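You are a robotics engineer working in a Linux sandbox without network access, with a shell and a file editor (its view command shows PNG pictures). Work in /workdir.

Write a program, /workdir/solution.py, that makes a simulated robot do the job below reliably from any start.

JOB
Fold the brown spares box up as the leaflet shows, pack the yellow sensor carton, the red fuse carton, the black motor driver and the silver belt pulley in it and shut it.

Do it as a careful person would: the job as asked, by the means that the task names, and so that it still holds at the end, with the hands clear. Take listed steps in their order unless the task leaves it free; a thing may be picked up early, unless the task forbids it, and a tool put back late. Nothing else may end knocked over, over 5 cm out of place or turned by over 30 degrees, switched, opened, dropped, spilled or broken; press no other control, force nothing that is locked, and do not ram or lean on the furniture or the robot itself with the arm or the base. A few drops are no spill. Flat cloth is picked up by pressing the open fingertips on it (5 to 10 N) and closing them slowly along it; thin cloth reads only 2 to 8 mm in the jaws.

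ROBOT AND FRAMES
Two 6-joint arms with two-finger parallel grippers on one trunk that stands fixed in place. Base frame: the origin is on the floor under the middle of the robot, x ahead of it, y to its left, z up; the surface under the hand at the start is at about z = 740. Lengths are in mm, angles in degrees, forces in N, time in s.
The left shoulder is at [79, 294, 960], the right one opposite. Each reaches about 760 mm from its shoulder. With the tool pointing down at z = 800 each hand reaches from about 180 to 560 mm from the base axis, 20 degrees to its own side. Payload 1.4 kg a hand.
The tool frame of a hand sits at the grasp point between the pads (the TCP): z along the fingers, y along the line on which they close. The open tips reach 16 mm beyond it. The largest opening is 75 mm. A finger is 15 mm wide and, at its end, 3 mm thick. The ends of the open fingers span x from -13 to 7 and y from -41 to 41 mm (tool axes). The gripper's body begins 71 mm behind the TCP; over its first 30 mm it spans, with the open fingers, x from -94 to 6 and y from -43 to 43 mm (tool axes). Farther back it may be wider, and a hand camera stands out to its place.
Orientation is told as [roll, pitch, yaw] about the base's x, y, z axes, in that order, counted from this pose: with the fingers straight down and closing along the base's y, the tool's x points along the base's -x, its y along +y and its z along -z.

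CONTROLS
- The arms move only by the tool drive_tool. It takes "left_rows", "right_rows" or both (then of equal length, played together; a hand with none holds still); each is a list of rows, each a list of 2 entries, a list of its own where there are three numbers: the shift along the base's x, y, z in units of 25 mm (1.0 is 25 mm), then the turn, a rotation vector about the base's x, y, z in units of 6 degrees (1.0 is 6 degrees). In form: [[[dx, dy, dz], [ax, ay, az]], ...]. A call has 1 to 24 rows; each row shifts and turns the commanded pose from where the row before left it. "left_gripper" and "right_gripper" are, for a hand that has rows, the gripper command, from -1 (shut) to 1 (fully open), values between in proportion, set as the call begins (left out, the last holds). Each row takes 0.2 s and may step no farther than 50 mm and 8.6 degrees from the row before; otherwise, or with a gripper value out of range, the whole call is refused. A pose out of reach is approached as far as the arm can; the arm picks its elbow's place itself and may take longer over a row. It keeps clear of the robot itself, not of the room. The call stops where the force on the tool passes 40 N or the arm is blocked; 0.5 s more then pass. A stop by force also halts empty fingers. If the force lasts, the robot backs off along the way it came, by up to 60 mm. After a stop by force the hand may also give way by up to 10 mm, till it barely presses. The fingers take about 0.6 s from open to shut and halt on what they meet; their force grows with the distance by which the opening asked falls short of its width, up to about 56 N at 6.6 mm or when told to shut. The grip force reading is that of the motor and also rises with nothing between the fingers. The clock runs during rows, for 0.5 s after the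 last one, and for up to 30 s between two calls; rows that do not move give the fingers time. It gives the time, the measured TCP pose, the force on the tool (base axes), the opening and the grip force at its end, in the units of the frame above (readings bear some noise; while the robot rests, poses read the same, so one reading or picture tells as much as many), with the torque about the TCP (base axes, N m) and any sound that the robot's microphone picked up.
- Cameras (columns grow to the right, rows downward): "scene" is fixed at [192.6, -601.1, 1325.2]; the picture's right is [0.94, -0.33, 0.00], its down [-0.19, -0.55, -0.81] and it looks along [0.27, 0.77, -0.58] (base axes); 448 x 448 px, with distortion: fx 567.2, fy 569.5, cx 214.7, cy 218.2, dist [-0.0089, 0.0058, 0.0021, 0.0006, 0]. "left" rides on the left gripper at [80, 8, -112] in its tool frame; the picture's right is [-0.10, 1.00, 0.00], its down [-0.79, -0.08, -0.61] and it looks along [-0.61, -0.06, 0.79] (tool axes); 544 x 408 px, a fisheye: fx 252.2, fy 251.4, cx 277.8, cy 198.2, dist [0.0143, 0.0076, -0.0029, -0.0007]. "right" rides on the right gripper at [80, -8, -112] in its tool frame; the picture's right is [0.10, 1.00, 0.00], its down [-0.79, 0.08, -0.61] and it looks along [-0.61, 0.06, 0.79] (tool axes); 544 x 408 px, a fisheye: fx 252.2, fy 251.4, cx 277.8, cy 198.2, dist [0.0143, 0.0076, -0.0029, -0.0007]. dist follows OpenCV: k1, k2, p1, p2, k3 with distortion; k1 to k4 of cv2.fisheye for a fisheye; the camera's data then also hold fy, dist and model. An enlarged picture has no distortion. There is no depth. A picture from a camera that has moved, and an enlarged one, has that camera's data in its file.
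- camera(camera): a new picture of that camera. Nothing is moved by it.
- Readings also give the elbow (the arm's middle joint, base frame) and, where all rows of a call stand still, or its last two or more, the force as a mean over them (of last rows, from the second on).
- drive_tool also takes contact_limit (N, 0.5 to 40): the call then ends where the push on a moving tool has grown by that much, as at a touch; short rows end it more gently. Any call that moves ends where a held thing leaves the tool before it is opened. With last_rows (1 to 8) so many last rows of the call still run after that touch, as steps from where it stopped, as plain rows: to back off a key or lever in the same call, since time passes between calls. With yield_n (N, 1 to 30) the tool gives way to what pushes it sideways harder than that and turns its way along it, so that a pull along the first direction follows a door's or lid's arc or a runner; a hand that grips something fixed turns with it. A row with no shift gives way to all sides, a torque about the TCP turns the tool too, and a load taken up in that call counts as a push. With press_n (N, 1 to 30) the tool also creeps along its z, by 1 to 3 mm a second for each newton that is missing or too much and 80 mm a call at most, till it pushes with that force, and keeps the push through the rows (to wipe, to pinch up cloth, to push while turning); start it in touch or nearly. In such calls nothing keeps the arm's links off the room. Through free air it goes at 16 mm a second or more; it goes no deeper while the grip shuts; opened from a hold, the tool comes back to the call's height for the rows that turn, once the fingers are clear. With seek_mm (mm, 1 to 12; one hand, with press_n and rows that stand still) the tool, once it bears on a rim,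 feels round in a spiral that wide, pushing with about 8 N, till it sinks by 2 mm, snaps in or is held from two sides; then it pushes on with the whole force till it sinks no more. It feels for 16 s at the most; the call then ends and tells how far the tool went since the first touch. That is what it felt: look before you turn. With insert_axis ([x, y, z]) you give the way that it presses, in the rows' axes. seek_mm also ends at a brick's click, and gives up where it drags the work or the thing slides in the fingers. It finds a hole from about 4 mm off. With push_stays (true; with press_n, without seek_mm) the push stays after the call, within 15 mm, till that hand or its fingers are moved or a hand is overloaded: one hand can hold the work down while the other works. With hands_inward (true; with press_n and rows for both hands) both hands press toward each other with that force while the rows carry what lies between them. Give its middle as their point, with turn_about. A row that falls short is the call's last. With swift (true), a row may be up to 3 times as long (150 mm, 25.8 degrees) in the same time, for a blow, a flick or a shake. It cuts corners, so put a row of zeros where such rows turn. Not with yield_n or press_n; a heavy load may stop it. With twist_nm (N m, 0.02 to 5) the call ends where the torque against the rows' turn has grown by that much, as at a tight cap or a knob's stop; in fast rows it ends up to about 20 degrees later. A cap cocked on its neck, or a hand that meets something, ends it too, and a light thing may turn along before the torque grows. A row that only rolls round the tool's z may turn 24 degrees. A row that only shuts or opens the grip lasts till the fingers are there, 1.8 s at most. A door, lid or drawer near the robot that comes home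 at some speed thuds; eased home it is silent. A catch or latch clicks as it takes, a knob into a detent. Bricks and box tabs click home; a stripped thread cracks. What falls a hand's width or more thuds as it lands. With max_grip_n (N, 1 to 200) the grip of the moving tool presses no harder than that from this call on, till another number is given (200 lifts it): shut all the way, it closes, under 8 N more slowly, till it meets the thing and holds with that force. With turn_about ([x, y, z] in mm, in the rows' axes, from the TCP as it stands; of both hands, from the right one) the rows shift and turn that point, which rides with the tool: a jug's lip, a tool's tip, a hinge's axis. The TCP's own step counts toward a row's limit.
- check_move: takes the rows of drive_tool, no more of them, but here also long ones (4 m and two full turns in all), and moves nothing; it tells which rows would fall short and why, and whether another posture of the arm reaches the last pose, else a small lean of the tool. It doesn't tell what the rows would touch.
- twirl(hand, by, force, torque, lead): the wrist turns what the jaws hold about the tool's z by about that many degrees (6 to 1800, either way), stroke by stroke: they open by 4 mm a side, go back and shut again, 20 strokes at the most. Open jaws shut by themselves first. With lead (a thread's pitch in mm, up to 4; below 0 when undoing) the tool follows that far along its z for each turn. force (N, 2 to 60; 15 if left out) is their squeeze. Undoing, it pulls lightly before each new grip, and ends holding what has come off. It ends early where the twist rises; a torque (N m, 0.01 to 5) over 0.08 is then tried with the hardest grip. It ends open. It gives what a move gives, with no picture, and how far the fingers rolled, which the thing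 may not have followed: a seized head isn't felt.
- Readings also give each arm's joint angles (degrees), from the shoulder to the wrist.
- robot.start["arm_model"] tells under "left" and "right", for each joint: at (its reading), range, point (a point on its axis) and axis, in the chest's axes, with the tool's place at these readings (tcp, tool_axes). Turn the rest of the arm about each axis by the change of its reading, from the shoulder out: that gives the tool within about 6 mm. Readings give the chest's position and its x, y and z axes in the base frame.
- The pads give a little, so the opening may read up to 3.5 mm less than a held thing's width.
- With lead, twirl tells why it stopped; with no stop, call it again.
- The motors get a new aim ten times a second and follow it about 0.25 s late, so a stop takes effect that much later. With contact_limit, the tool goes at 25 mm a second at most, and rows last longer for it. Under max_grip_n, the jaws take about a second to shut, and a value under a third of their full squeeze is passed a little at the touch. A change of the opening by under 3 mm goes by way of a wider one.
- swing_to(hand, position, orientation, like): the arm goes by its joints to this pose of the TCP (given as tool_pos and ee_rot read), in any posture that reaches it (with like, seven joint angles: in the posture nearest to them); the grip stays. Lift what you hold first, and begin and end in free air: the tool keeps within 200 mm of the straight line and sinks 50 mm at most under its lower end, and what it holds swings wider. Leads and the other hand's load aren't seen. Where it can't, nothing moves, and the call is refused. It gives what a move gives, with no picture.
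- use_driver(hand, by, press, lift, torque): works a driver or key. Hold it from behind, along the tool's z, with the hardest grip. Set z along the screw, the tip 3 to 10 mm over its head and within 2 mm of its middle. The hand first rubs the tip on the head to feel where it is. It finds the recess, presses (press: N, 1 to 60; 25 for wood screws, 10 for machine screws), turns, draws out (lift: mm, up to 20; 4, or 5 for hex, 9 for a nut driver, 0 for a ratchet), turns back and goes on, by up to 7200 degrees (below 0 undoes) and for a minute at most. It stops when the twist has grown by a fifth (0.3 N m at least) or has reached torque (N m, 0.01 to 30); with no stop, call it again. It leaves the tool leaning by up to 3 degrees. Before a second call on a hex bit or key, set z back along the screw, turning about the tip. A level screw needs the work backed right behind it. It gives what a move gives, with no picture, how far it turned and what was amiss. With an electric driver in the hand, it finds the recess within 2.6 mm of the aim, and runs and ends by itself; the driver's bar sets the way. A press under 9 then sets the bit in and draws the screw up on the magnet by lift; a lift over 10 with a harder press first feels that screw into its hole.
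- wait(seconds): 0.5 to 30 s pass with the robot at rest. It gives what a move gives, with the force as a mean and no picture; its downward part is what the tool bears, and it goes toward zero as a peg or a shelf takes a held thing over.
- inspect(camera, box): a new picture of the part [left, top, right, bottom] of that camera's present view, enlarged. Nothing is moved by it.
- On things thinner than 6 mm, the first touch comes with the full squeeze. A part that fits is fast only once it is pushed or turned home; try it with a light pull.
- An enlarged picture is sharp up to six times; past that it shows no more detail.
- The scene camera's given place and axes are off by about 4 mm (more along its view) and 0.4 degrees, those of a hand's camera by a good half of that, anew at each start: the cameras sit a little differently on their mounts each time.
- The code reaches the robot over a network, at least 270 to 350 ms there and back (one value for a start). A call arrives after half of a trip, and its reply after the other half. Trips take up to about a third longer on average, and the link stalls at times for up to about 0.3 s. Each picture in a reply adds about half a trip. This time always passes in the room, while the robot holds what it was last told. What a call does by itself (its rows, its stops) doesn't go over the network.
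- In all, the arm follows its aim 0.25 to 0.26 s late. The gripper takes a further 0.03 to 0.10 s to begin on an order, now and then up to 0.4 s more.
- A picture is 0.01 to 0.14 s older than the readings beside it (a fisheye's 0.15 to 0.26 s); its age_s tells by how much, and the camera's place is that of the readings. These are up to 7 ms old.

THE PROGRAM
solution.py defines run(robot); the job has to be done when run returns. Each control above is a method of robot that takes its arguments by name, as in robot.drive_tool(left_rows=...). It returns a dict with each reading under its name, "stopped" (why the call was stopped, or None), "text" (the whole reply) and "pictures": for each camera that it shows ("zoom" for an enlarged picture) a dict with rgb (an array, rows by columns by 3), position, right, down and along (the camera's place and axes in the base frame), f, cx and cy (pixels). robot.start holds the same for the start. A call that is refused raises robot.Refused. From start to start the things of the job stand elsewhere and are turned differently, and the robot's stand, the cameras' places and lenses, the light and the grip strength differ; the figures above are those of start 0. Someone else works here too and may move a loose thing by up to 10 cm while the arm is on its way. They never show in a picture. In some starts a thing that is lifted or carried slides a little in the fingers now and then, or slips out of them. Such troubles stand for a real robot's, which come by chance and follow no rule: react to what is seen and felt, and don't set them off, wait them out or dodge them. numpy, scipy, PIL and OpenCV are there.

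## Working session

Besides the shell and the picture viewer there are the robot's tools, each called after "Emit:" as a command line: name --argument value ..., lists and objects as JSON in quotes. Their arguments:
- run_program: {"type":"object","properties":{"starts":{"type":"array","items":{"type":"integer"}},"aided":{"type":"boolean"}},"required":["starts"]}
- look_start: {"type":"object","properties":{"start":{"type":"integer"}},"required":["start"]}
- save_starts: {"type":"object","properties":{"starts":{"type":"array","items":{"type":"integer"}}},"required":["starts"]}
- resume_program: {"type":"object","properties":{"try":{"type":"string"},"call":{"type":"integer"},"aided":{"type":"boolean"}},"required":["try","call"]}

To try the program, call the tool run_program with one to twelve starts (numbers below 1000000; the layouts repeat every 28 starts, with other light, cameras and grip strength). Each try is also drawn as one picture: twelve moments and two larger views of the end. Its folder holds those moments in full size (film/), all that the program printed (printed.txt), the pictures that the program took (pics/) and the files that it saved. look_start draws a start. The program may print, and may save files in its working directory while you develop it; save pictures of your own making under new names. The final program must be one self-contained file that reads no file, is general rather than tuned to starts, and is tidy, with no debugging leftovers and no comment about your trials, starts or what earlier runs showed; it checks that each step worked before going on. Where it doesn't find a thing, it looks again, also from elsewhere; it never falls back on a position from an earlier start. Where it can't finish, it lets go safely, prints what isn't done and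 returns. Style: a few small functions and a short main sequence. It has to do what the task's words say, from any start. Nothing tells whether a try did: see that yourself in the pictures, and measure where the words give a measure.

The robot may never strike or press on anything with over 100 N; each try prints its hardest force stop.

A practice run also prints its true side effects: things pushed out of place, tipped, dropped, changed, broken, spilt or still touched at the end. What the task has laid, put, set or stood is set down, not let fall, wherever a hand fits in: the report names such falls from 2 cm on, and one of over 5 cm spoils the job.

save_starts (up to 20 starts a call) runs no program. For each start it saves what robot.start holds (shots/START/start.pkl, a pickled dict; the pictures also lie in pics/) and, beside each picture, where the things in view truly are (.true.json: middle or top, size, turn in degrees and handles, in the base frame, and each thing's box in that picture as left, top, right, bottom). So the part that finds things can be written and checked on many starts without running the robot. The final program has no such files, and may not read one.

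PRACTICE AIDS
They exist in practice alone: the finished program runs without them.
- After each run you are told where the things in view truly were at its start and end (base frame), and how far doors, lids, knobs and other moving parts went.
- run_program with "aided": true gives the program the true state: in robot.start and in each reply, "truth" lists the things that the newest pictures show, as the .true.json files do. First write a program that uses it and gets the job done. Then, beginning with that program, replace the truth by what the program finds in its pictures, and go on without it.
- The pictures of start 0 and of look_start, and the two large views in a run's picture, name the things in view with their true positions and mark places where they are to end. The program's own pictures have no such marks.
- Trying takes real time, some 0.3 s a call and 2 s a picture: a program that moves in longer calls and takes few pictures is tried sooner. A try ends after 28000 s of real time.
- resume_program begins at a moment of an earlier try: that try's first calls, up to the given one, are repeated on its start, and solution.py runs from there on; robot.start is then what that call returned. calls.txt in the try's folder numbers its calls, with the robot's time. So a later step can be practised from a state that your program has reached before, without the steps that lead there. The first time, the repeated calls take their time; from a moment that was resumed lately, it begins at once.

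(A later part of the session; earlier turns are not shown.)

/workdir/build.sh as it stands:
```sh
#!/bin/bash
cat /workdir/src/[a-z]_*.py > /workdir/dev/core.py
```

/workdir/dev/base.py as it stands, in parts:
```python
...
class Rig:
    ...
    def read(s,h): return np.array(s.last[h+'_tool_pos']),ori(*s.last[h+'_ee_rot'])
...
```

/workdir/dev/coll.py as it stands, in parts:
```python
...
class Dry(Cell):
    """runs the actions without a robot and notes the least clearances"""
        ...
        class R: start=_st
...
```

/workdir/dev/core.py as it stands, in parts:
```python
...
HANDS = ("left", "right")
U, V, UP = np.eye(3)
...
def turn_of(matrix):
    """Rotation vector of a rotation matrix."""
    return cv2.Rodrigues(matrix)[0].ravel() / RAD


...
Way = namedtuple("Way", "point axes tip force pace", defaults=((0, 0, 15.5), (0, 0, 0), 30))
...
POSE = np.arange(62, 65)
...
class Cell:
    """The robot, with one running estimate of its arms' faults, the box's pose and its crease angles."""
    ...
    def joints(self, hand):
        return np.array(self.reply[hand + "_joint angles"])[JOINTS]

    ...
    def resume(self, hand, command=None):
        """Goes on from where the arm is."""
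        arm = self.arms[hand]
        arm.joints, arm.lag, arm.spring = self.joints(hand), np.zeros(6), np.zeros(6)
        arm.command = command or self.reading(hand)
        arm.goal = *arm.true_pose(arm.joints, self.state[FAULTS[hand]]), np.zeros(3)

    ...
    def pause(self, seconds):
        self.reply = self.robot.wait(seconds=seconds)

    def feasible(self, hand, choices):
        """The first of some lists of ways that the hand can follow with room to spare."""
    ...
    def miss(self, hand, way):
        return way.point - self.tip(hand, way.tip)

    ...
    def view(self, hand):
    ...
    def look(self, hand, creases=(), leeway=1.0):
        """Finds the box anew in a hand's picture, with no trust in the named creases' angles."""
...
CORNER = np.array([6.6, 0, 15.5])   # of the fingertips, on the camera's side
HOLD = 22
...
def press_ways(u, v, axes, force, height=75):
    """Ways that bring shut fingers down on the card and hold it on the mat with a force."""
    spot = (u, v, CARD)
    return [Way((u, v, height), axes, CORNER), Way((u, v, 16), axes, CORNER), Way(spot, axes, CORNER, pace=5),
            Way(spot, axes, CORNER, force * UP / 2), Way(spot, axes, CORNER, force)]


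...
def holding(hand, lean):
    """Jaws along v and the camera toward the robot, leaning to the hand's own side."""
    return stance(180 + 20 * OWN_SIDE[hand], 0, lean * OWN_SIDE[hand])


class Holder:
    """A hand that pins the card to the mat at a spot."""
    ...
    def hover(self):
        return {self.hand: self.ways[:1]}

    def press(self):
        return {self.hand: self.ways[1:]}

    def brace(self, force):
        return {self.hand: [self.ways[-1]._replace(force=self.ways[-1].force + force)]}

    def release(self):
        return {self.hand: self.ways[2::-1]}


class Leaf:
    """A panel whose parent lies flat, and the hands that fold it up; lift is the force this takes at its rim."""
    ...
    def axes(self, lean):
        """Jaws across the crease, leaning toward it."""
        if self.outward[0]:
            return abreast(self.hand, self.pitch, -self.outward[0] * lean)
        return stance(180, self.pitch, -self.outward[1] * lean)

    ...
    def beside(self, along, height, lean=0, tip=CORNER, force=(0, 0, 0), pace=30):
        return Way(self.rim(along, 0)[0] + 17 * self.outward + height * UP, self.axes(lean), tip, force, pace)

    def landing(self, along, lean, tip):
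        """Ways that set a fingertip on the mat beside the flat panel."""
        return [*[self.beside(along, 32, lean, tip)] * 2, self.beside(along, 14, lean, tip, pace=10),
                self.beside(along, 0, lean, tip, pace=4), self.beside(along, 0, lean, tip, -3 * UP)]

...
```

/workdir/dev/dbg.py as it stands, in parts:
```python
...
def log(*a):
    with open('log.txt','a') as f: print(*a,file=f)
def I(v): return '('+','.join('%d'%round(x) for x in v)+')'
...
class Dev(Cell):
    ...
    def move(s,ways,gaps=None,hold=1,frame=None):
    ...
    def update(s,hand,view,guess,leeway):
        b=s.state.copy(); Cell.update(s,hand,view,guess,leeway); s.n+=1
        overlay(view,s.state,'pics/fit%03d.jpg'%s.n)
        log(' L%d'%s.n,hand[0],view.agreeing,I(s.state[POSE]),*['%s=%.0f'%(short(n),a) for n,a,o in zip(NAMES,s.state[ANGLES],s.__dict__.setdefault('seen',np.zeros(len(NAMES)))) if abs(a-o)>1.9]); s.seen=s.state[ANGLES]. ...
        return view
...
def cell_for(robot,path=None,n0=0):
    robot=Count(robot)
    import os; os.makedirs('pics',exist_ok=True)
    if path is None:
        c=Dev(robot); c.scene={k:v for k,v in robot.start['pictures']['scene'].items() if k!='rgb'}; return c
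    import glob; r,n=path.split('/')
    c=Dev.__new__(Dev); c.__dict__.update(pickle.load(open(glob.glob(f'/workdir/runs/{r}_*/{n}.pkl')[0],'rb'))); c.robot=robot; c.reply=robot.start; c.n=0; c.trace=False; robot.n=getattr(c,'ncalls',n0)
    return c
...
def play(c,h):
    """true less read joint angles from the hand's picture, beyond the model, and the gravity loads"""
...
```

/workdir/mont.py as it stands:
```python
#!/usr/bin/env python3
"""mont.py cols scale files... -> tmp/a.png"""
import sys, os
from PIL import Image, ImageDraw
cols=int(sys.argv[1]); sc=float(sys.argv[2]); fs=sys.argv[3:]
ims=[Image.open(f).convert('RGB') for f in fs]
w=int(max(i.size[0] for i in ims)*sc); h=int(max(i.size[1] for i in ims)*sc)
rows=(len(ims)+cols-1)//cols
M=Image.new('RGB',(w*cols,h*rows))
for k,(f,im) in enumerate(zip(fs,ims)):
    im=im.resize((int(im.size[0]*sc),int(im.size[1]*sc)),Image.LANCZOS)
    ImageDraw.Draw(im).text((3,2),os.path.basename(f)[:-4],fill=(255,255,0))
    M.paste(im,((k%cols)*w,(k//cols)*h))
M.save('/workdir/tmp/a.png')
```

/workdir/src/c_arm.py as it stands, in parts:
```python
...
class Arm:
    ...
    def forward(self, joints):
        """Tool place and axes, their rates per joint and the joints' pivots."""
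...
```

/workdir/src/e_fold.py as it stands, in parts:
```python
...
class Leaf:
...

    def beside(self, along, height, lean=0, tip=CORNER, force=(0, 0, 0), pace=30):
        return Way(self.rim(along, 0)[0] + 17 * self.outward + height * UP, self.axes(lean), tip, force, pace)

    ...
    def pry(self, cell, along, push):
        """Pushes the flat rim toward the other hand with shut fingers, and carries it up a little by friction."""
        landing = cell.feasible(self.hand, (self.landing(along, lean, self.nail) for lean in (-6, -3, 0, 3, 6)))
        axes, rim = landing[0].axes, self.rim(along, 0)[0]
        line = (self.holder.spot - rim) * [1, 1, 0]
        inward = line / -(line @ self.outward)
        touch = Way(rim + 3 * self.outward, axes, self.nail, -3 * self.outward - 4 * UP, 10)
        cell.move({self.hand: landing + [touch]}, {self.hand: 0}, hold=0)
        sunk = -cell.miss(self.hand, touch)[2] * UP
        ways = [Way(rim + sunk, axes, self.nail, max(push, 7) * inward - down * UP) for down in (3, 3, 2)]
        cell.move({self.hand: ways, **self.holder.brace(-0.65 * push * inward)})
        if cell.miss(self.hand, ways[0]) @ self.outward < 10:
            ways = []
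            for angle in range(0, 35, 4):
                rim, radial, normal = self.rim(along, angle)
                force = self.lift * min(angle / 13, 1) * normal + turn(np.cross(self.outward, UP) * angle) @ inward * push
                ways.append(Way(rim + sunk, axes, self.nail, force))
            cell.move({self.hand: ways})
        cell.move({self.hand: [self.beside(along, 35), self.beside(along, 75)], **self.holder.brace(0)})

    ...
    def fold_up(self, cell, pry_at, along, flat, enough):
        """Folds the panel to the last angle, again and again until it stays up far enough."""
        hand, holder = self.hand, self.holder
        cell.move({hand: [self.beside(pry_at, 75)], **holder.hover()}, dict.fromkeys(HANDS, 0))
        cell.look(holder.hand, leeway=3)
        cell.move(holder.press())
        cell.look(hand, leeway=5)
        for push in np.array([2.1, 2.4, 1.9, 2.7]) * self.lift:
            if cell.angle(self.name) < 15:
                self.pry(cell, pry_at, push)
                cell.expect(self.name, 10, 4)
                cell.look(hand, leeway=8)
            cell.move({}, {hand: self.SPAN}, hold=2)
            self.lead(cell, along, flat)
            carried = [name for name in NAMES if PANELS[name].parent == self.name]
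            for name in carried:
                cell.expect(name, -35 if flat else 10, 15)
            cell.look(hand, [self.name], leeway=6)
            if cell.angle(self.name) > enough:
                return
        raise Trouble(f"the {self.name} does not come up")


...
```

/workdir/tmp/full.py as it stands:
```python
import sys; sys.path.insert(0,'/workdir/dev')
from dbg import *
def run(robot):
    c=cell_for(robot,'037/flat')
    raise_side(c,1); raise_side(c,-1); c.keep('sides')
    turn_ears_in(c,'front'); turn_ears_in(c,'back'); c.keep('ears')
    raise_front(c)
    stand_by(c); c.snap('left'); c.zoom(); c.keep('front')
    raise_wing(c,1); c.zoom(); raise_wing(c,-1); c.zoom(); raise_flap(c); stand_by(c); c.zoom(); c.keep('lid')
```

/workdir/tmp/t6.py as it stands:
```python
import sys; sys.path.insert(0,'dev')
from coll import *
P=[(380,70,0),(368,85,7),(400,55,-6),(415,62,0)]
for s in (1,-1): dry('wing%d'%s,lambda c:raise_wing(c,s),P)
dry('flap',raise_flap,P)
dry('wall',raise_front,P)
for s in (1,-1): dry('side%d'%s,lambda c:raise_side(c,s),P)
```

```bash
cd /workdir; cat > solution.py <<'E'
import sys; sys.path.insert(0,'/workdir/dev')
from dbg import *
def run(robot):
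    c=cell_for(robot,'037/flat')
    holder=Holder('right',-44,-26,holding('right',29),22); L=Leaf('far side','left',holder,50.5,4,33); h='left'
    c.move({h:[L.beside(0,75)],**holder.hover()},dict.fromkeys(HANDS,0)); c.look(holder.hand,leeway=3); c.move(holder.press()); c.look(h,leeway=5)
    a=c.arms[h]; c.arms[h].limits[2,0]=2
    log(a.limits.T)
    def step(w):
        Cell.move(c,{h:w},hold=0); a=c.arms[h]; out=[c.joints(h)-a.joints]
        for i in range(3): c.pause(0.5); out.append(c.joints(h)-a.joints)
        n,d,l,e=play(c,h); log('q',a.joints[1:4],*[o[1:4] for o in out],n,'d',d[1:5])
    for lean in (3,0,-3,-6):
        step([L.beside(0,32,lean,L.nail)]*2); step([L.beside(0,75)])
E
```

```text
(no output)
```

Emit:
resume_program --try "037_start10" --call 26 --aided true

```text
start 10: the program ran to its end; ended at 110 s after 44 calls; force stops 1, the hardest at 40 N; side effects: spares box is still touched; picture: runs/065_start10/film.png
truly, at the start (base frame, mm): brown spares box middle [367.0, 24.0, 741.0], turned 157.0 degrees; yellow sensor carton middle [565.0, 170.0, 750.0], turned 21.0 degrees; brown spares box inside top [367.0, 22.0, 743.0], turned 157.0 degrees; red fuse carton middle [617.0, 71.0, 750.0], turned 158.0 degrees; black motor driver middle [631.0, -19.0, 749.0], turned -92.0 degrees; silver belt pulley middle [624.0, -140.0, 750.0], turned -59.0 degrees; yellow plug middle [303.0, -431.0, 746.0], turned -90.0 degrees; yellow plug middle [303.0, -471.0, 746.0], turned -90.0 degrees; yellow plug middle [303.0, -391.0, 746.0], turned -90.0 degrees; yellow plug middle [303.0, -511.0, 746.0], turned -90.0 degrees; brown spares box right front ear middle [307.0, 161.0, 741.0], turned to -0.0 degrees (shut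 90.0, open 0.0); brown spares box right side middle [267.0, 67.0, 741.0], turned to -0.0 degrees (shut 90.0, open 0.0); yellow lead middle [460.0, -432.0, 743.0]; yellow lead middle [460.0, -472.0, 743.0]; brown spares box front wall middle [408.0, 118.0, 741.0], turned to -0.0 degrees (shut 90.0, open 0.0); brown spares box wall top middle [419.0, 144.0, 741.0], turned to -0.0 degrees (shut 90.0, open 0.0)
truly, at the end (base frame, mm): brown spares box middle [408.0, 62.0, 741.0], turned -180.0 degrees; yellow sensor carton middle [582.0, 172.0, 750.0], turned 14.0 degrees; brown spares box inside top [408.0, 61.0, 743.0], turned -180.0 degrees; red fuse carton middle [617.0, 71.0, 750.0], turned 158.0 degrees; black motor driver middle [631.0, -19.0, 749.0], turned -92.0 degrees; silver belt pulley middle [624.0, -140.0, 750.0], turned -59.0 degrees; brown spares box left side middle [518.0, 63.0, 741.0], turned to -0.0 degrees (shut 90.0, open 0.0); brown spares box right side middle [298.0, 62.0, 742.0], turned to 0.1 degrees (shut 90.0, open 0.0); brown spares box back wall middle [408.0, -40.0, 742.0], turned to 0.1 degrees (shut 90.0, open 0.0); brown spares box right back ear middle [299.0, -40.0, 742.0], turned to 0.1 degrees (shut 90.0, open 0.0); brown spares box left front ear middle [517.0, 165.0, 742.0], turned to 0.4 degrees (shut 90.0, open 0.0); brown spares box left back ear middle [518.0, -39.0, 742.0], turned to 0.1 degrees (shut 90.0, open 0.0); brown spares box front wall middle [408.0, 165.0, 742.0], turned to 0.2 degrees (shut 90.0, open 0.0); brown spares box right front ear middle [298.0, 164.0, 742.0], turned to 0.0 degrees (shut 90.0, open 0.0); brown spares box lid middle [409.0, -137.0, 742.0], turned to -0.1 degrees (shut 90.0, open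 0.0); brown spares box right lid wing middle [310.0, -140.0, 742.0], turned to 0.0 degrees (shut 90.0, open 0.0)
truly, parts that move: brown spares box right front ear turns from 90 (shut) to 0 (open) degrees: -0 at the start, -0 to -0 on the way, 0 at the end; brown spares box right side turns from 90 (shut) to 0 (open) degrees: -0 at the start, -0 to 0.1 on the way, 0.1 at the end; brown spares box front wall turns from 90 (shut) to 0 (open) degrees: -0 at the start, -0 to 0.2 on the way, 0.2 at the end; brown spares box wall top turns from 90 (shut) to 0 (open) degrees: -0 at the start, -0 to -0 on the way, -0 at the end; brown spares box inner wall turns from 90 (shut) to 0 (open) degrees: 0 at the start, 0 to 0 on the way, 0 at the end; brown spares box lid turns from 90 (shut) to 0 (open) degrees: -0 at the start, -0.1 to -0 on the way, -0.1 at the end; brown spares box back wall turns from 90 (shut) to 0 (open) degrees: 0 at the start, 0 to 0.1 on the way, 0.1 at the end; brown spares box right lid wing turns from 90 (shut) to 0 (open) degrees: 0 at the start, 0 to 0 on the way, 0 at the end
```

```bash
cd /workdir; ./lg | tr '|' '\n'
```

```text
/workdir/runs/065_start10
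t54 l(152,0,75)e(0,1,3) r(-44,-26,75)e(-2,-1,-4)
 L1 r 222 (401,62,1)
t58 r(-44,-26,3)e(-7,-1,-2) b0.9
 L2 l 162 (401,58,1)
[[-148. -88. 2. -88. 2. -118.]
 [ 173. 118. 175. 88. 178. 118.]]
q [60. 58.2 42.1] [ 1.3 -0.9 1.6] [ 1.3 -0.9 1.2] [ 1.3 -0.9 1.2] [ 1.3 -0.9 1.2] 132 d [-0.1 -0. 0.2 0. ]
q [61. 46.1 56.1] [-0.9 0.4 -2.4] [-0.7 0.2 -0.2] [-0.7 0.2 -0.2] [-0.6 0.1 -0.2] 166 d [-0.1 -0. 0.2 -0. ]
q [64. 50.3 49. ] [-0.3 0. 0.6] [-0.3 0.1 0.2] [-0.3 0.1 0.2] [-0.3 0.1 0.2] 147 d [-0.2 -0. 0.4 0. ]
q [61. 46.1 56. ] [ 1.3 -0.9 0.1] [ 1.4 -1. 1.2] [ 1.3 -1. 1.2] [ 1.3 -1. 1.2] 152 d [ 0. 0. 0.1 -0. ]
q [69.1 40.1 57. ] [-0.4 0.7 0.3] [-0.4 0.4 0.4] [-0.4 0.4 0.4] [-0.3 0.1 0.5] 145 d [-0.1 0. 0.3 -0.1]
q [61. 46.1 56.1] [ 0.6 -1. 0.6] [0.4 0. 0.1] [0.4 0. 0.1] [0.4 0. 0.1] 157 d [-0. 0. 0.1 -0.1]
q [78. 22.2 68.8] [-1.9 2.3 -1.8] [-0.7 -0.3 -0.7] [1.3 5.1 1.3] [ 0.7 5.6 -0.4] 118 d [ 0.6 0.4 0.7 -1.1]
q [61. 46.1 56.1] [0.5 1.8 2.4] [1.2 2.6 1. ] [1.2 3. 1. ] [1.2 3. 1. ] 117 d [-0. 0. 0.2 -0.1]
```

```bash
cd /workdir; sed -i "s/c.n=0; c.trace=False;/c.n=0; c.trace=False; [a.limits.__setitem__((2,0),LEAST_ELBOW) for a in c.arms.values()];/" dev/dbg.py; cat > solution.py <<'E'
import sys; sys.path.insert(0,'/workdir/dev')
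from dbg import *
def true(c,name):
    for x in c.reply.get('truth') or []:
        if x['name'].endswith(name): return x['now']
    return -99
def trial(c,L,tname,along,lean,push,top=11):
    h=L.hand; tip=L.nail
    rim=L.rim(along,0)[0]; line=(L.holder.spot-rim)*[1,1,0]; inward=push*line/-(line@L.outward)
    Cell.move(c,{h:press_ways(*(rim-14*L.outward)[:2],L.axes(0),-5*UP,40)+[Way(rim-14*L.outward+25*UP,L.axes(0),CORNER)]},hold=0)
    touch=Way(rim+3*L.outward,L.axes(lean),tip,-3*L.outward-4*UP,10)
    Cell.move(c,{h:L.landing(along,lean,tip)+[touch]},{h:0},hold=0)
    sunk=-c.miss(h,touch)[2]*UP
    ways=[Way(rim+sunk,L.axes(lean),tip,inward-d*UP) for d in (3,3,2)]
    Cell.move(c,{h:ways,**L.holder.brace(-0.65*inward)},hold=1)
    m0=c.miss(h,ways[-1]); a0=true(c,tname); ways=[]
    for a in (0,top/3,top*2/3,top):
        r,rad,n=L.rim(along,a); ways.append(Way(r+sunk,L.axes(lean),tip,L.lift*a/13*n+inward))
    Cell.move(c,{h:ways},hold=1)
    m1=c.miss(h,ways[-1]); a1=true(c,tname)
    log(lean,push,'s%.0f'%sunk[2],I(-m0),I(-m1),'%.1f>%.1f'%(a0,a1))
    Cell.move(c,{h:[ways[0]._replace(force=(0,0,0)),L.beside(along,35),L.beside(along,75)],**L.holder.brace(0)})
    Cell.update(c,h,c.view(h),c.state,5)
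def run(robot):
    c=cell_for(robot,'037/flat')
    for name,tn,hand,holder,length,lift,pitch,pushes in (('near side','right side','right',Holder('left',33,26,holding('left',29),HOLD),50.5,4,33,(7,9,6)),):
        L=Leaf(name,hand,holder,length,lift,pitch)
        c.move({hand:[L.beside(0,75)],**holder.hover()},dict.fromkeys(HANDS,0)); c.look(holder.hand,leeway=3); c.move(holder.press()); c.look(hand,leeway=5)
        for push in pushes:
            for lean in (8,3,-2,-6,-11):
                try: trial(c,L,tn,0,lean,push)
                except Trouble as e:
                    log('T',lean,push,str(e)[:50])
                    for h in HANDS: c.resume(h)
                    c.move({hand:[L.beside(0,35),L.beside(0,75)],holder.hand:holder.ways[2:]}); c.look(hand,leeway=8)
            log(I(c.state[POSE]))
        c.move(holder.release())
E
```

```text
(no output)
```

Emit:
resume_program --try "037_start10" --call 26 --aided true

```text
start 10: the program ran to its end; ended at 263 s after 95 calls; force stops 0; side effects: none; picture: runs/066_start10/film.png
truly, at the start (base frame, mm): brown spares box middle [367.0, 24.0, 741.0], turned 157.0 degrees; yellow sensor carton middle [565.0, 170.0, 750.0], turned 21.0 degrees; brown spares box inside top [367.0, 22.0, 743.0], turned 157.0 degrees; red fuse carton middle [617.0, 71.0, 750.0], turned 158.0 degrees; black motor driver middle [631.0, -19.0, 749.0], turned -92.0 degrees; silver belt pulley middle [624.0, -140.0, 750.0], turned -59.0 degrees; yellow plug middle [303.0, -431.0, 746.0], turned -90.0 degrees; yellow plug middle [303.0, -471.0, 746.0], turned -90.0 degrees; yellow plug middle [303.0, -391.0, 746.0], turned -90.0 degrees; yellow plug middle [303.0, -511.0, 746.0], turned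 -90.0 degrees; brown spares box right front ear middle [307.0, 161.0, 741.0], turned to -0.0 degrees (shut 90.0, open 0.0); brown spares box right side middle [267.0, 67.0, 741.0], turned to -0.0 degrees (shut 90.0, open 0.0); yellow lead middle [460.0, -432.0, 743.0]; yellow lead middle [460.0, -472.0, 743.0]; brown spares box front wall middle [408.0, 118.0, 741.0], turned to -0.0 degrees (shut 90.0, open 0.0); brown spares box wall top middle [419.0, 144.0, 741.0], turned to -0.0 degrees (shut 90.0, open 0.0)
truly, at the end (base frame, mm): brown spares box middle [416.0, 64.0, 741.0], turned 180.0 degrees; yellow sensor carton middle [588.0, 172.0, 750.0], turned 11.0 degrees; brown spares box inside top [416.0, 63.0, 743.0], turned 180.0 degrees; red fuse carton middle [617.0, 71.0, 750.0], turned 158.0 degrees; black motor driver middle [631.0, -19.0, 749.0], turned -92.0 degrees; silver belt pulley middle [624.0, -140.0, 750.0], turned -59.0 degrees; brown spares box right side middle [306.0, 65.0, 742.0], turned to 0.7 degrees (shut 90.0, open 0.0); brown spares box front wall middle [416.0, 167.0, 742.0], turned to 0.2 degrees (shut 90.0, open 0.0); brown spares box left side middle [525.0, 64.0, 742.0], turned to 0.3 degrees (shut 90.0, open 0.0); brown spares box left front ear middle [526.0, 167.0, 742.0], turned to 0.8 degrees (shut 90.0, open 0.0); brown spares box wall top middle [416.0, 195.0, 742.0], turned to -0.1 degrees (shut 90.0, open 0.0); brown spares box right back ear middle [306.0, -37.0, 742.0], turned to 0.3 degrees (shut 90.0, open 0.0); brown spares box right front ear middle [307.0, 167.0, 742.0], turned to 0.1 degrees (shut 90.0, open 0.0); brown spares box inner wall middle [416.0, 224.0, 742.0], turned to 0.0 degrees (shut 90.0, open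 0.0); brown spares box back wall middle [416.0, -38.0, 742.0], turned to 0.0 degrees (shut 90.0, open 0.0); brown spares box left back ear middle [525.0, -38.0, 742.0], turned to 0.3 degrees (shut 90.0, open 0.0)
truly, parts that move: brown spares box right front ear turns from 90 (shut) to 0 (open) degrees: -0 at the start, -0 to 0.1 on the way, 0.1 at the end; brown spares box right side turns from 90 (shut) to 0 (open) degrees: -0 at the start, -0 to 9.7 on the way, 0.7 at the end; brown spares box front wall turns from 90 (shut) to 0 (open) degrees: -0 at the start, -0 to 0.2 on the way, 0.2 at the end; brown spares box wall top turns from 90 (shut) to 0 (open) degrees: -0 at the start, -0.1 to -0 on the way, -0.1 at the end; brown spares box inner wall turns from 90 (shut) to 0 (open) degrees: 0 at the start, 0 to 0 on the way, 0 at the end; brown spares box lid turns from 90 (shut) to 0 (open) degrees: -0 at the start, -0 to -0 on the way, -0 at the end; brown spares box back wall turns from 90 (shut) to 0 (open) degrees: 0 at the start, 0 to 0.1 on the way, 0 at the end; brown spares box right lid wing turns from 90 (shut) to 0 (open) degrees: 0 at the start, 0 to 0 on the way, 0 at the end
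```

```bash
cd /workdir; ./lg
```

```text
/workdir/runs/066_start10
t54 r(-152,0,75)e(0,-1,-2) l(33,26,75)e(-3,3,-4)| L1 l 180 (400,60,0)|t58 l(33,26,3)e(-7,-1,-2) b0.9| L2 r 122 (400,61,0)|8 7 s-1 (-1,-6,-1) (-1,-7,-3) -0.0>7.6|3 7 s-1 (0,-8,-1) (0,-9,-4) -0.0>7.1|-2 7 s-2 (0,-8,-1) (0,-9,-4) -0.0>6.0|-6 7 s-2 (0,-7,0) (1,-7,-2) -0.0>9.7|-11 7 s-2 (0,-5,1) (58,27,47) -0.0>0.2|(405,62,0)|T 8 9 stopped in row 5 (right hand): the arm was blocked|t138 r(-152,0,75)e(3,1,2) l(33,26,3)e(-9,-2,-1) b0.9 (412,64,741,0,0)| L3 r 122 (406,62,0)|T 3 9 stopped in row 5 (right hand): the arm was blocked|t152 r(-152,0,75)e(4,0,4) l(33,26,3)e(-5,-1,-1) b0.9| L4 r 123 (405,62,0)|T -2 9 stopped in row 5 (right hand): the arm was blocked|t167 r(-152,0,75)e(3,0,2) l(33,26,3)e(-6,-1,-2) b0.9| L5 r 123 (406,63,0)|T -6 9 stopped in row 5 (right hand): the arm was blocked|t181 r(-152,0,75)e(2,-1,1) l(33,26,3)e(-6,-3,-1) b0.9| L6 r 123 (408,62,0)|-11 9 s-2 (-1,-8,0) (79,33,66) -0.0>0.1|(410,63,0)|8 6 s-3 (-3,-10,-1) (-3,-11,-4) -0.0>6.7|3 6 s-3 (-1,-9,0) (0,-9,-4) -0.0>5.9|-2 6 s-3 (-1,-9,-1) (0,-11,-5) -0.0>6.2|-6 6 s-3 (0,-8,0) (0,-9,-4) -0.0>6.5|-11 6 s-2 (-1,-7,-1) (53,29,47) -0.0>0.8|(411,63,0)|t263 l(33,26,75)e(-3,3,-4) (416,64,741,0,0)|
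```

```bash
cd /workdir; python - <<'E'
s=open('src/e_fold.py').read()
s=s.replace('''        landing = cell.feasible(self.hand, (self.landing(along, lean, self.nail) for lean in (-6, -3, 0, 3, 6)))
        axes, rim = landing[0].axes, self.rim(along, 0)[0]
''','''        axes, rim = self.axes(5), self.rim(along, 0)[0]
''').replace("cell.move({self.hand: landing + [touch]}","cell.move({self.hand: self.landing(along, 5, self.nail) + [touch]}")
s=s.replace("ways.append(Way(rim + sunk, axes, self.nail, force))","ways.append(Way(rim + sunk, self.axes(np.clip(angle - 14, 5, 16)), self.nail, force))")
s=s.replace("np.array([2.1, 2.4, 1.9, 2.7]) * self.lift","np.array([1.9, 2.1, 1.7, 2.0]) * self.lift")
s=s.replace("def beside(self, along, height, lean=0,","def beside(self, along, height, lean=5,")
open('src/e_fold.py','w').write(s)
E
./build.sh; python tmp/t6.py; cp tmp/full.py solution.py
```

```text
wing1                   31@7(21,7)  31@5 15 |  27@7(21,7)  35@5 11 |  33@7(21,7)  39@5 21 |  31@7(21,7)  66@5  8
wing-1                  14@4(13,6)  16@7  8 |  14@4(13,6)  32@7 14 |  14@4(13,6)  28@7 10 |  14@4(13,6)  51@7 15
flap                    37@4(21,19)  60@5 40 |  42@4(21,19)  65@5 40 |  36@4(21,19)  67@5 39 |  43@4(21,19)  94@3 39
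wall                    32@12(21,19)  77@8 40 |  32@12(21,19)  50@7 37 |  35@12(21,19)  89@8 37 |  37@12(21,19) 111@5 38
side1                   36@7(7,19)  28@5 18 |  41@7(7,19)  25@8 26 |  35@4(7,19)  40@5 14 |  37@4(7,19)  60@1 15
side-1                  20@4(13,6)   6@7 39 |  20@4(13,6)  -5@7 39 |  20@4(13,6)  27@7 38 |  20@4(13,6)  40@7 38
```

Emit:
resume_program --try "037_start10" --call 26 --aided true

```text
start 10: the program crashed; ended at 454 s after 157 calls; force stops 0; side effects: spares box lid is still touched; picture: runs/067_start10/film.png
truly, at the start (base frame, mm): brown spares box middle [367.0, 24.0, 741.0], turned 157.0 degrees; yellow sensor carton middle [565.0, 170.0, 750.0], turned 21.0 degrees; brown spares box inside top [367.0, 22.0, 743.0], turned 157.0 degrees; red fuse carton middle [617.0, 71.0, 750.0], turned 158.0 degrees; black motor driver middle [631.0, -19.0, 749.0], turned -92.0 degrees; silver belt pulley middle [624.0, -140.0, 750.0], turned -59.0 degrees; yellow plug middle [303.0, -431.0, 746.0], turned -90.0 degrees; yellow plug middle [303.0, -471.0, 746.0], turned -90.0 degrees; yellow plug middle [303.0, -391.0, 746.0], turned -90.0 degrees; yellow plug middle [303.0, -511.0, 746.0], turned -90.0 degrees; brown spares box right front ear middle [307.0, 161.0, 741.0], turned to -0.0 degrees (shut 90.0, open 0.0); brown spares box right side middle [267.0, 67.0, 741.0], turned to -0.0 degrees (shut 90.0, open 0.0); yellow lead middle [460.0, -432.0, 743.0]; yellow lead middle [460.0, -472.0, 743.0]; brown spares box front wall middle [408.0, 118.0, 741.0], turned to -0.0 degrees (shut 90.0, open 0.0); brown spares box wall top middle [419.0, 144.0, 741.0], turned to -0.0 degrees (shut 90.0, open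 0.0)
truly, at the end (base frame, mm): brown spares box middle [423.0, 62.0, 742.0], turned -178.0 degrees; yellow sensor carton middle [582.0, 172.0, 750.0], turned 14.0 degrees; brown spares box inside top [423.0, 60.0, 743.0], turned -178.0 degrees; red fuse carton middle [617.0, 71.0, 750.0], turned 158.0 degrees; black motor driver middle [631.0, -19.0, 749.0], turned -92.0 degrees; silver belt pulley middle [624.0, -140.0, 750.0], turned -59.0 degrees; brown spares box right lid wing middle [332.0, -144.0, 741.0], turned to -0.0 degrees (shut 90.0, open 0.0); brown spares box lid middle [431.0, -137.0, 741.0], turned to 0.0 degrees (shut 90.0, open 0.0); brown spares box left lid wing middle [506.0, -138.0, 760.0], turned to 103.6 degrees (shut 90.0, open 0.0); brown spares box back wall middle [427.0, -41.0, 742.0], turned to -0.0 degrees (shut 90.0, open 0.0); brown spares box left back ear middle [487.0, -12.0, 772.0], turned to 85.5 degrees (shut 90.0, open 0.0); brown spares box lid flap middle [434.0, -230.0, 742.0], turned to 0.2 degrees (shut 90.0, open 0.0); brown spares box right back ear middle [362.0, -16.0, 774.0], turned to 85.4 degrees (shut 90.0, open 0.0); brown spares box left side middle [512.0, 65.0, 767.0], turned to 79.3 degrees (shut 90.0, open 0.0); brown spares box right side middle [332.0, 58.0, 766.0], turned to 72.9 degrees (shut 90.0, open 0.0); yellow plug middle [303.0, -391.0, 746.0], turned -90.0 degrees
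truly, parts that move: brown spares box right front ear turns from 90 (shut) to 0 (open) degrees: -0 at the start, -1.2 to 144.7 on the way, 84.1 at the end; brown spares box right side turns from 90 (shut) to 0 (open) degrees: -0 at the start, -0 to 132 on the way, 72.9 at the end; brown spares box front wall turns from 90 (shut) to 0 (open) degrees: -0 at the start, -3 to 91.2 on the way, 51.6 at the end; brown spares box wall top turns from 90 (shut) to 0 (open) degrees: -0 at the start, -0.5 to 77.9 on the way, 45.2 at the end; brown spares box inner wall turns from 90 (shut) to 0 (open) degrees: 0 at the start, -0.2 to 29.1 on the way, 13.2 at the end; brown spares box lid turns from 90 (shut) to 0 (open) degrees: -0 at the start, -0.1 to 1.3 on the way, 0 at the end; brown spares box back wall turns from 90 (shut) to 0 (open) degrees: 0 at the start, -1.1 to 0.8 on the way, -0 at the end; brown spares box right lid wing turns from 90 (shut) to 0 (open) degrees: 0 at the start, 0 to 0.2 on the way, -0 at the end
Traceback (most recent call last):
  File "solution.py", line 9, in run
    raise_wing(c,1); c.zoom(); raise_wing(c,-1); c.zoom(); raise_flap(c); stand_by(c); c.zoom(); c.keep('lid')
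                               ~~~~~~~~~~^^^^^^
  File "/workdir/dev/core.py", line 939, in raise_wing
    Leaf("far wing" if sign > 0 else "near wing", "right", holder, 42.8, 4.0, 33).fold_up(cell, -205, -225, True, 85)
    ~~~~~~~~~~~~~~~~~~~~~~~~~~~~~~~~~~~~~~~~~~~~~~~~~~~~~~~~~~~~~~~~~~~~~~~~~~~~~~~~~~~~~^^^^^^^^^^^^^^^^^^^^^^^^^^^^
  File "/workdir/dev/core.py", line 831, in fold_up
    self.pry(cell, pry_at, push)
    ~~~~~~~~^^^^^^^^^^^^^^^^^^^^
  File "/workdir/dev/core.py", line 772, in pry
    cell.move({self.hand: ways, **self.holder.brace(-0.65 * push * inward)})
    ~~~~~~~~~^^^^^^^^^^^^^^^^^^^^^^^^^^^^^^^^^^^^^^^^^^^^^^^^^^^^^^^^^^^^^^^
  File "/workdir/dev/dbg.py", line 32, in move
    try: Cell.move(s,ways,gaps,hold,frame)
         ~~~~~~~~~^^^^^^^^^^^^^^^^^^^^^^^^
  File "/workdir/dev/core.py", line 494, in move
    paths, hold = self.drive(paths, gaps, hold), 0
                  ~~~~~~~~~~^^^^^^^^^^^^^^^^^^^
  File "/workdir/dev/dbg.py", line 39, in drive
    r=Cell.drive(s,*a)
  File "/workdir/dev/core.py", line 512, in drive
    raise Trouble(stopped or "a move fell short")
core.Trouble: stopped in row 6 (left hand): the arm was blocked (hand on something outside); the commanded pose is now the measured one
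```

```bash
cd /workdir; ./lg
```

```text
/workdir/runs/067_start10
t54 l(152,0,75)e(2,1,5) r(-44,-26,75)e(-1,-2,-4)| L1 r 224 (401,61,1)|t58 r(-44,-26,3)e(-8,-1,-1) b0.9| L2 l 164 (400,58,1)|t62 l(138,0,0)e(8,1,-1) b1.0|t64 l(134,0,-1)e(3,0,1) b0.9 r(-44,-26,3)e(-6,3,1) b0.9|t67 l(128,0,26)e(2,0,-2) b0.9 FS=29|t69 l(152,0,75)e(-2,2,-8) r(-44,-26,3)e(-6,0,-1) b0.9 FS=9| L3 l 144 (403,53,1) FS=7|t71|t79 l(64,20,31)e(-7,2,-5) g40 b0.7 r(-44,-26,3)e(-8,6,0) b0.9 FS=134|t82 l(48,20,6)e(27,7,-2) g40 b0.9 r(-44,-26,3)e(-7,6,0) b0.9 FFE=-3 FBE=-3|t88 l(64,20,31)e(14,3,-1) g40 FS=96|t90 l(152,20,75)e(1,0,5) g40 r(-44,-26,3)e(-8,5,-1) b0.9 FS=79| L4 l 182 (401,57,1) FS=85 FFE=-35|t94 r(-44,-26,75)e(2,5,0)|t98 r(-152,0,75)e(-1,0,-1) l(33,26,75)e(-2,1,-4)| L5 l 144 (399,61,1) FS=81|t102 l(33,26,3)e(-5,-2,-1) b0.9| L6 r 112 (400,62,1)|t106 r(-138,0,0)e(-15,-5,-2) b1.2|t108 r(-134,0,-2)e(1,-7,0) b0.9 l(33,26,3)e(-4,-4,-2) b0.9|t110 r(-128,0,25)e(0,-8,-6) b0.9 NS=26|t113 r(-152,0,75)e(2,0,1) l(33,26,3)e(-5,-2,-1) b0.9 NS=8| L7 r 113 (401,65,1) NS=8|t115|t124 r(-64,-20,31)e(-9,-5,-7) g40 b0.8 l(33,26,3)e(-7,-4,-2) b0.9 NS=113 FS=77|t125 r(-54,-20,31)e(-15,-5,-8) g40 b0.9 NS=119|t126 r(-48,-20,31)e(-19,-5,-9) g40 b0.9 NS=126|t128 r(-44,-20,31)e(-21,-5,-12) g40 b0.8 NS=132|t130 r(-42,-20,6)e(-42,-12,-7) g40 b0.8 l(33,26,3)e(-7,-4,-2) b0.9 (409,62,741,1,0) NS=85|t137 r(-64,-20,31)e(-19,-13,-16) g40 NS=82|t139 r(-152,-20,75)e(2,-1,-3) g40 l(33,26,3)e(-7,-4,-2) b0.9 NS=72| L8 r 126 (404,61,1) NS=78 NFE=-35 NBE=-32|t142 l(33,26,75)e(3,-1,1)|KEEP sides call 65|t147 l(0,100,115)e(-1,0,0) r(0,-170,75)e(-1,-3,2)|t150 r(0,-170,3)e(-2,-4,-2) b0.9| L9 l 200 (403,60,2) FFE=-1 NS=76 NFE=-2 NBE=-28|t154 l(92,110,28)e(0,0,3) g46|t155 FS=81|t163 l(61,39,27)e(4,-1,4) g6.7 FFE=147 FS=87|t171 l(42,74,28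)e(1,0,4) g6.4 FFE=86 FS=79|t176 l(0,100,115)e(-1,-1,0) g30| L10 l 172 (402,60,2) FFE=84|t185 l(-95,110,28)e(0,0,1) g46|[left tool]|t188 NFE=6 NS=80|t196 l(-66,46,27)e(0,-4,0) g7.4 NFE=144 NS=87|[left tool]|t206 l(-51,74,28)e(6,1,0) g6.6 NFE=87|t211 l(0,100,115)e(-1,2,0) g30 NFE=78| L11 l 179 (403,61,2) NFE=84|t214 r(0,-170,75)e(1,-3,-2)|t216 r(0,-100,115)e(-2,3,2) l(0,162,75)e(0,5,-1) NS=73|t218 l(0,162,3)e(-2,3,-4) b0.8| L12 r 170 (405,60,1) NBE=-2|t222 r(91,-110,28)e(-1,-2,1) g46|t224 FS=83|t232 r(61,-39,27)e(2,5,-4) g6.6 FBE=149 FS=91|t240 r(42,-74,28)e(-1,2,0) g6.2 FBE=88 FS=80|t245 r(0,-100,115)e(-2,-2,-7) g30| L13 r 174 (404,61,1) FBE=90|t254 r(-95,-110,28)e(-1,0,0) g46|t256 NBE=4 NS=75|[left tool]|t266 r(-66,-46,27)e(-2,4,2) g7.3 (411,62,743,1,1) NBE=146 NS=84 FW=-3|[left tool]|t274 r(-51,-74,28)e(-2,-3,-5) g6.5 NBE=87 NS=74|t279 r(0,-100,115)e(-1,-1,-3) g30| L14 r 190 (407,61,1) NBE=93|t282 l(0,162,75)e(2,2,0) FW=-1|KEEP ears call 111|t287 l(0,199,75)e(-1,0,-1) r(-4,-38,75)e(-2,-1,-3)| L15 r 197 (405,61,2)|t290 r(-4,-38,3)e(-4,-1,-2) b0.9 (419,62,741,1,0) FBE=85 FS=86| L16 l 125 (412,61,1)|t294 l(0,185,0)e(-4,4,-3) b0.9|t296 l(0,182,-3)e(-5,2,0) b0.9 r(-4,-38,3)e(-10,-3,-3) b0.9|t299 l(0,167,53)e(-5,-4,-2) b0.8 IW=12 WT=13 FW=21|t301 l(0,199,75)e(2,2,-2) r(-4,-38,3)e(-9,-4,-2) b0.9 IW=-0 WT=-0 FW=3| L17 l 117 (413,61,2) FW=4|t303|t311 l(0,76,77)e(-1,-6,5) g40 b0.5 r(-4,-38,3)e(-10,-4,-3) b0.9 IW=6 WT=7 FW=89 FFE=90 NS=71 NFE=90|t314 l(0,199,75)e(-2,-3,0) g40 r(-4,-38,3)e(-10,-3,-2) b0.9 IW=1 WT=1 FW=43 NFE=84 FFE=86| L18 l 118 (413,59,2) FW=43|KEEP wall call 125|t316 l(0,172,58)e(-1,2,0) g35|t323 l(0,47,30)e(-4,-5,22) g35 b1.7 WT=70 IW=20 FW=91 FFE=104 NFE=122 NS=86|t325 l(0,66,21)e(-4,-6,28) g26 b4.0 WT=67 IW=29 NS=89|t327 l(0,67,11)e(-4,-7,38) g29 b5.4|t329 l(0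,75,12)e(1,-13,36) WT=78 IW=19 NFE=115 FS=88|t331 l(0,73,14)e(0,-15,36) b4.1 NFE=117|t336 l(0,100,115)e(-1,1,-1) g40 IW=13 WT=45 NS=73 FW=52 NFE=84 FFE=87|t338 r(-4,-38,75)e(3,0,1) (421,62,741,2,0) FS=80|t342 l(0,155,115)e(2,3,-1) r(0,-155,115)e(-2,-2,-2)| snap| zoom|KEEP front call 137|t348 r(139,-205,75)e(-1,-5,3) l(-40,-182,75)e(-5,1,2)| L19 l 196 (408,60,3)|t351 l(-40,-182,3)e(-4,-5,1) b0.9| L20 r 148 (413,59,3)|t355 r(125,-205,0)e(5,-2,-2) b0.9|t357 r(122,-205,-2)e(4,-2,0) b0.9 l(-40,-182,3)e(-7,-1,1) b0.9|t360 r(116,-205,21)e(3,-2,1) b0.9 FG=32|t363 r(139,-205,75)e(-4,-1,-7) l(-40,-182,3)e(-6,-1,1) b0.9 FG=11| L21 r 134 (414,58,2) FG=10|t365|t373 r(64,-225,25)e(-11,0,-4) g40 b0.7 l(-40,-182,3)e(-8,-1,1) b0.9 FG=143|t375 r(50,-225,5)e(-6,1,-1) g40 b0.9 l(-40,-182,3)e(-7,-1,0) b0.9 FG=172|t382 r(64,-225,25)e(3,0,1) g40 FG=117|t384 r(139,-225,75)e(-4,1,2) g40 l(-40,-182,3)e(-7,-1,1) b0.9 FG=102| L22 r 239 (414,58,2) FG=68|t386|t390 r(64,-225,25)e(-18,-1,-11) g40 b0.3 l(-40,-182,3)e(-8,-1,2) b0.9 FG=158|t392 r(50,-225,5)e(-5,0,0) g40 b0.9 l(-40,-182,3)e(-7,-1,1) b0.9 FG=172|t399 r(64,-225,25)e(3,-1,2) g40 FG=114|t401 r(139,-225,75)e(-3,0,-6) g40 l(-40,-182,3)e(-8,-1,1) b0.9 FG=104| L23 r 215 (414,59,2) FG=63|t403|t408 r(64,-225,25)e(-18,-1,-11) g40 b0.3 l(-40,-182,3)e(-9,-1,1) b0.9 FG=156|t410 r(50,-225,5)e(-6,0,0) g40 b0.9 l(-40,-182,3)e(-7,-2,1) b0.9 FG=172|t417 r(64,-225,25)e(2,0,2) g40 FG=113|t419 r(139,-225,75)e(-3,-1,-3) g40 l(-40,-182,3)e(-8,-1,1) b0.9 FG=104| L24 r 239 (415,59,2) FG=67|t421|t425 r(64,-225,25)e(-17,-2,-10) g40 b0.3 l(-40,-182,3)e(-9,-1,1) b0.9 FG=154|t427 r(50,-225,5)e(-6,0,-1) g40 b0.9 l(-40,-182,3)e(-8,-1,1) b0.9 FG=172|t434 r(64,-225,25)e(5,0,3) g40 FG=112|t436 r(139,-225,75)e(-1,-1,-3) g40 l(-40,-182,3)e(-8,-2,1) b0.9 FG=104| L25 r 239 (414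,59,2) FG=108|t440 l(-40,-182,75)e(1,-3,0)| zoom|t443 r(-139,-205,75)e(3,-1,1) l(30,-182,75)e(2,1,5)| L26 l 148 (411,59,3) FG=106|t447 l(30,-182,3)e(-3,-2,0) b0.9| L27 r 156 (413,62,3)|t451 r(-125,-205,0)e(-17,-3,-2) b1.3|TROUBLE stopped in row 6 (left hand): the arm was blocked (hand on something outside); the commanded pose is now the measured one []|
173_zoom 218_zoom 
```

```bash
cd /workdir; cat > tmp/t8.py <<'E'
import sys; sys.path.insert(0,'dev')
from coll import *
np.set_printoptions(precision=1,suppress=True,linewidth=200)
def st(name,h,w,pose=(405,61,1)):
    c=Dry(pose); c.move({h:[w._replace(force=(0,0,0))]}); a=c.arms[h]; p0,R0=a.forward(a.joints)[:2]; c.move({h:[w]}); p,R=a.command if 0 else c.arms[h].command
    print('%-28s'%name,'%.0f mm %.0f deg'%(np.linalg.norm(p-p0),np.linalg.norm(turn_of(R@R0.T))),p-p0,c.arms[h].spring)
H=Holder('left',33,26,holding('left',29),22); L=Leaf('near side','right',H,50.5,4,33)
d=np.array([1,26/167,0]); r=L.rim(0,0)[0]
for n,f,tip,lean in (('ok s1 11',11*d-2*UP,L.nail,3),('BL s2 11',11*d+3.4*UP,L.nail,3),('ok s1 9',9*d-2*UP,L.nail,3),('BL s2 9',9*d+3.4*UP,L.nail,3),('BL s2 9 l8',9*d+3.4*UP,L.nail,8),('ok s2 7',7*d+3.4*UP,L.nail,3),('ok s2 7 -11',7*d+3.4*UP,L.nail,-11),('BL s2 7 pad',7*d+3.4*UP,L.pad,-5)):
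    st(n,'right',Way(r,L.axes(lean),tip,f))
for n,f in (('ok hold',0*d),('ok hold 11',-7.15*d),('ok hold 7.6',-4.9*d)): st(n,'left',H.brace(f)['left'][0])
H=Holder('left',30,-182,holding('left',29),22); d=np.array([1,23/152,0])
st('BL winghold','left',H.brace(-4.9*d)['left'][0],(413,62,3)); st('ok winghold0','left',H.brace(0*d)['left'][0],(413,62,3))
H=Holder('left',-40,-182,holding('left',29),22); st('ok winghold far','left',H.brace(4.9*U)['left'][0],(413,62,3))
H=Holder('right',-44,-26,holding('right',29),22); st('ok far hold','right',H.brace(7.5*U)['right'][0])
E
python tmp/t8.py
```

```text
ok s1 11                     94 mm 20 deg [84.  26.2 32.6] [ -2.7  -0.7  -2.3 -11.6  10.9  -3.2]
BL s2 11                     115 mm 23 deg [90.8 43.4 56.3] [ -2.6  -2.3  -3.2 -13.8   9.3  -3.1]
ok s1 9                      75 mm 16 deg [68.2 22.2 23.2] [-2.2 -0.5 -1.8 -9.3  9.  -2.6]
BL s2 9                      100 mm 20 deg [77.8 40.9 48.1] [ -2.2  -2.1  -2.8 -11.9   7.7  -2.6]
BL s2 9 l8                   99 mm 20 deg [78.6 40.8 43.5] [ -2.2  -2.2  -2.8 -12.    7.2  -2.5]
ok s2 7                      82 mm 16 deg [62.  36.8 38.5] [-1.7 -1.9 -2.3 -9.7  5.8 -2. ]
ok s2 7 -11                  81 mm 16 deg [59.1 31.9 45.3] [-1.7 -1.8 -2.2 -9.3  6.8 -2.2]
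BL s2 7 pad                  83 mm 16 deg [60.8 34.7 44.3] [-1.7 -1.9 -2.3 -9.7  5.9 -1.8]
ok hold                      122 mm 22 deg [-67.1  62.4 -81. ] [ 0.   6.8  3.7  5.3 14.3 -3.1]
ok hold 11                   133 mm 25 deg [-104.4   46.8  -68.1] [ 1.2  6.3  4.5 11.8  7.7 -2.8]
ok hold 7.6                  135 mm 25 deg [-99.3  53.3 -74.1] [ 0.9  6.7  4.5 10.5  9.9 -3. ]
BL winghold                  127 mm 21 deg [-70.7  57.  -89.2] [ 1.2  6.1  3.8 10.6  4.1 -2.1]
ok winghold0                 128 mm 20 deg [-50.9  68.4 -95.9] [ 0.   6.5  3.7  8.7  8.2 -2.2]
ok winghold far              128 mm 22 deg [-21.1  86.3 -91.7] [-1.4  6.6  3.4  7.3 13.1 -2.3]
ok far hold                  114 mm 23 deg [ -1.9 -83.3 -78.3] [-1.9  6.1  2.2  1.8 18.9 -2.5]
```

```bash
cd /workdir; ./mont.py 3 0.75 runs/067_start10/pics/fit022.jpg runs/067_start10/pics/fit025.jpg runs/067_start10/pics/218_zoom.png
```

```text
(no output)
```

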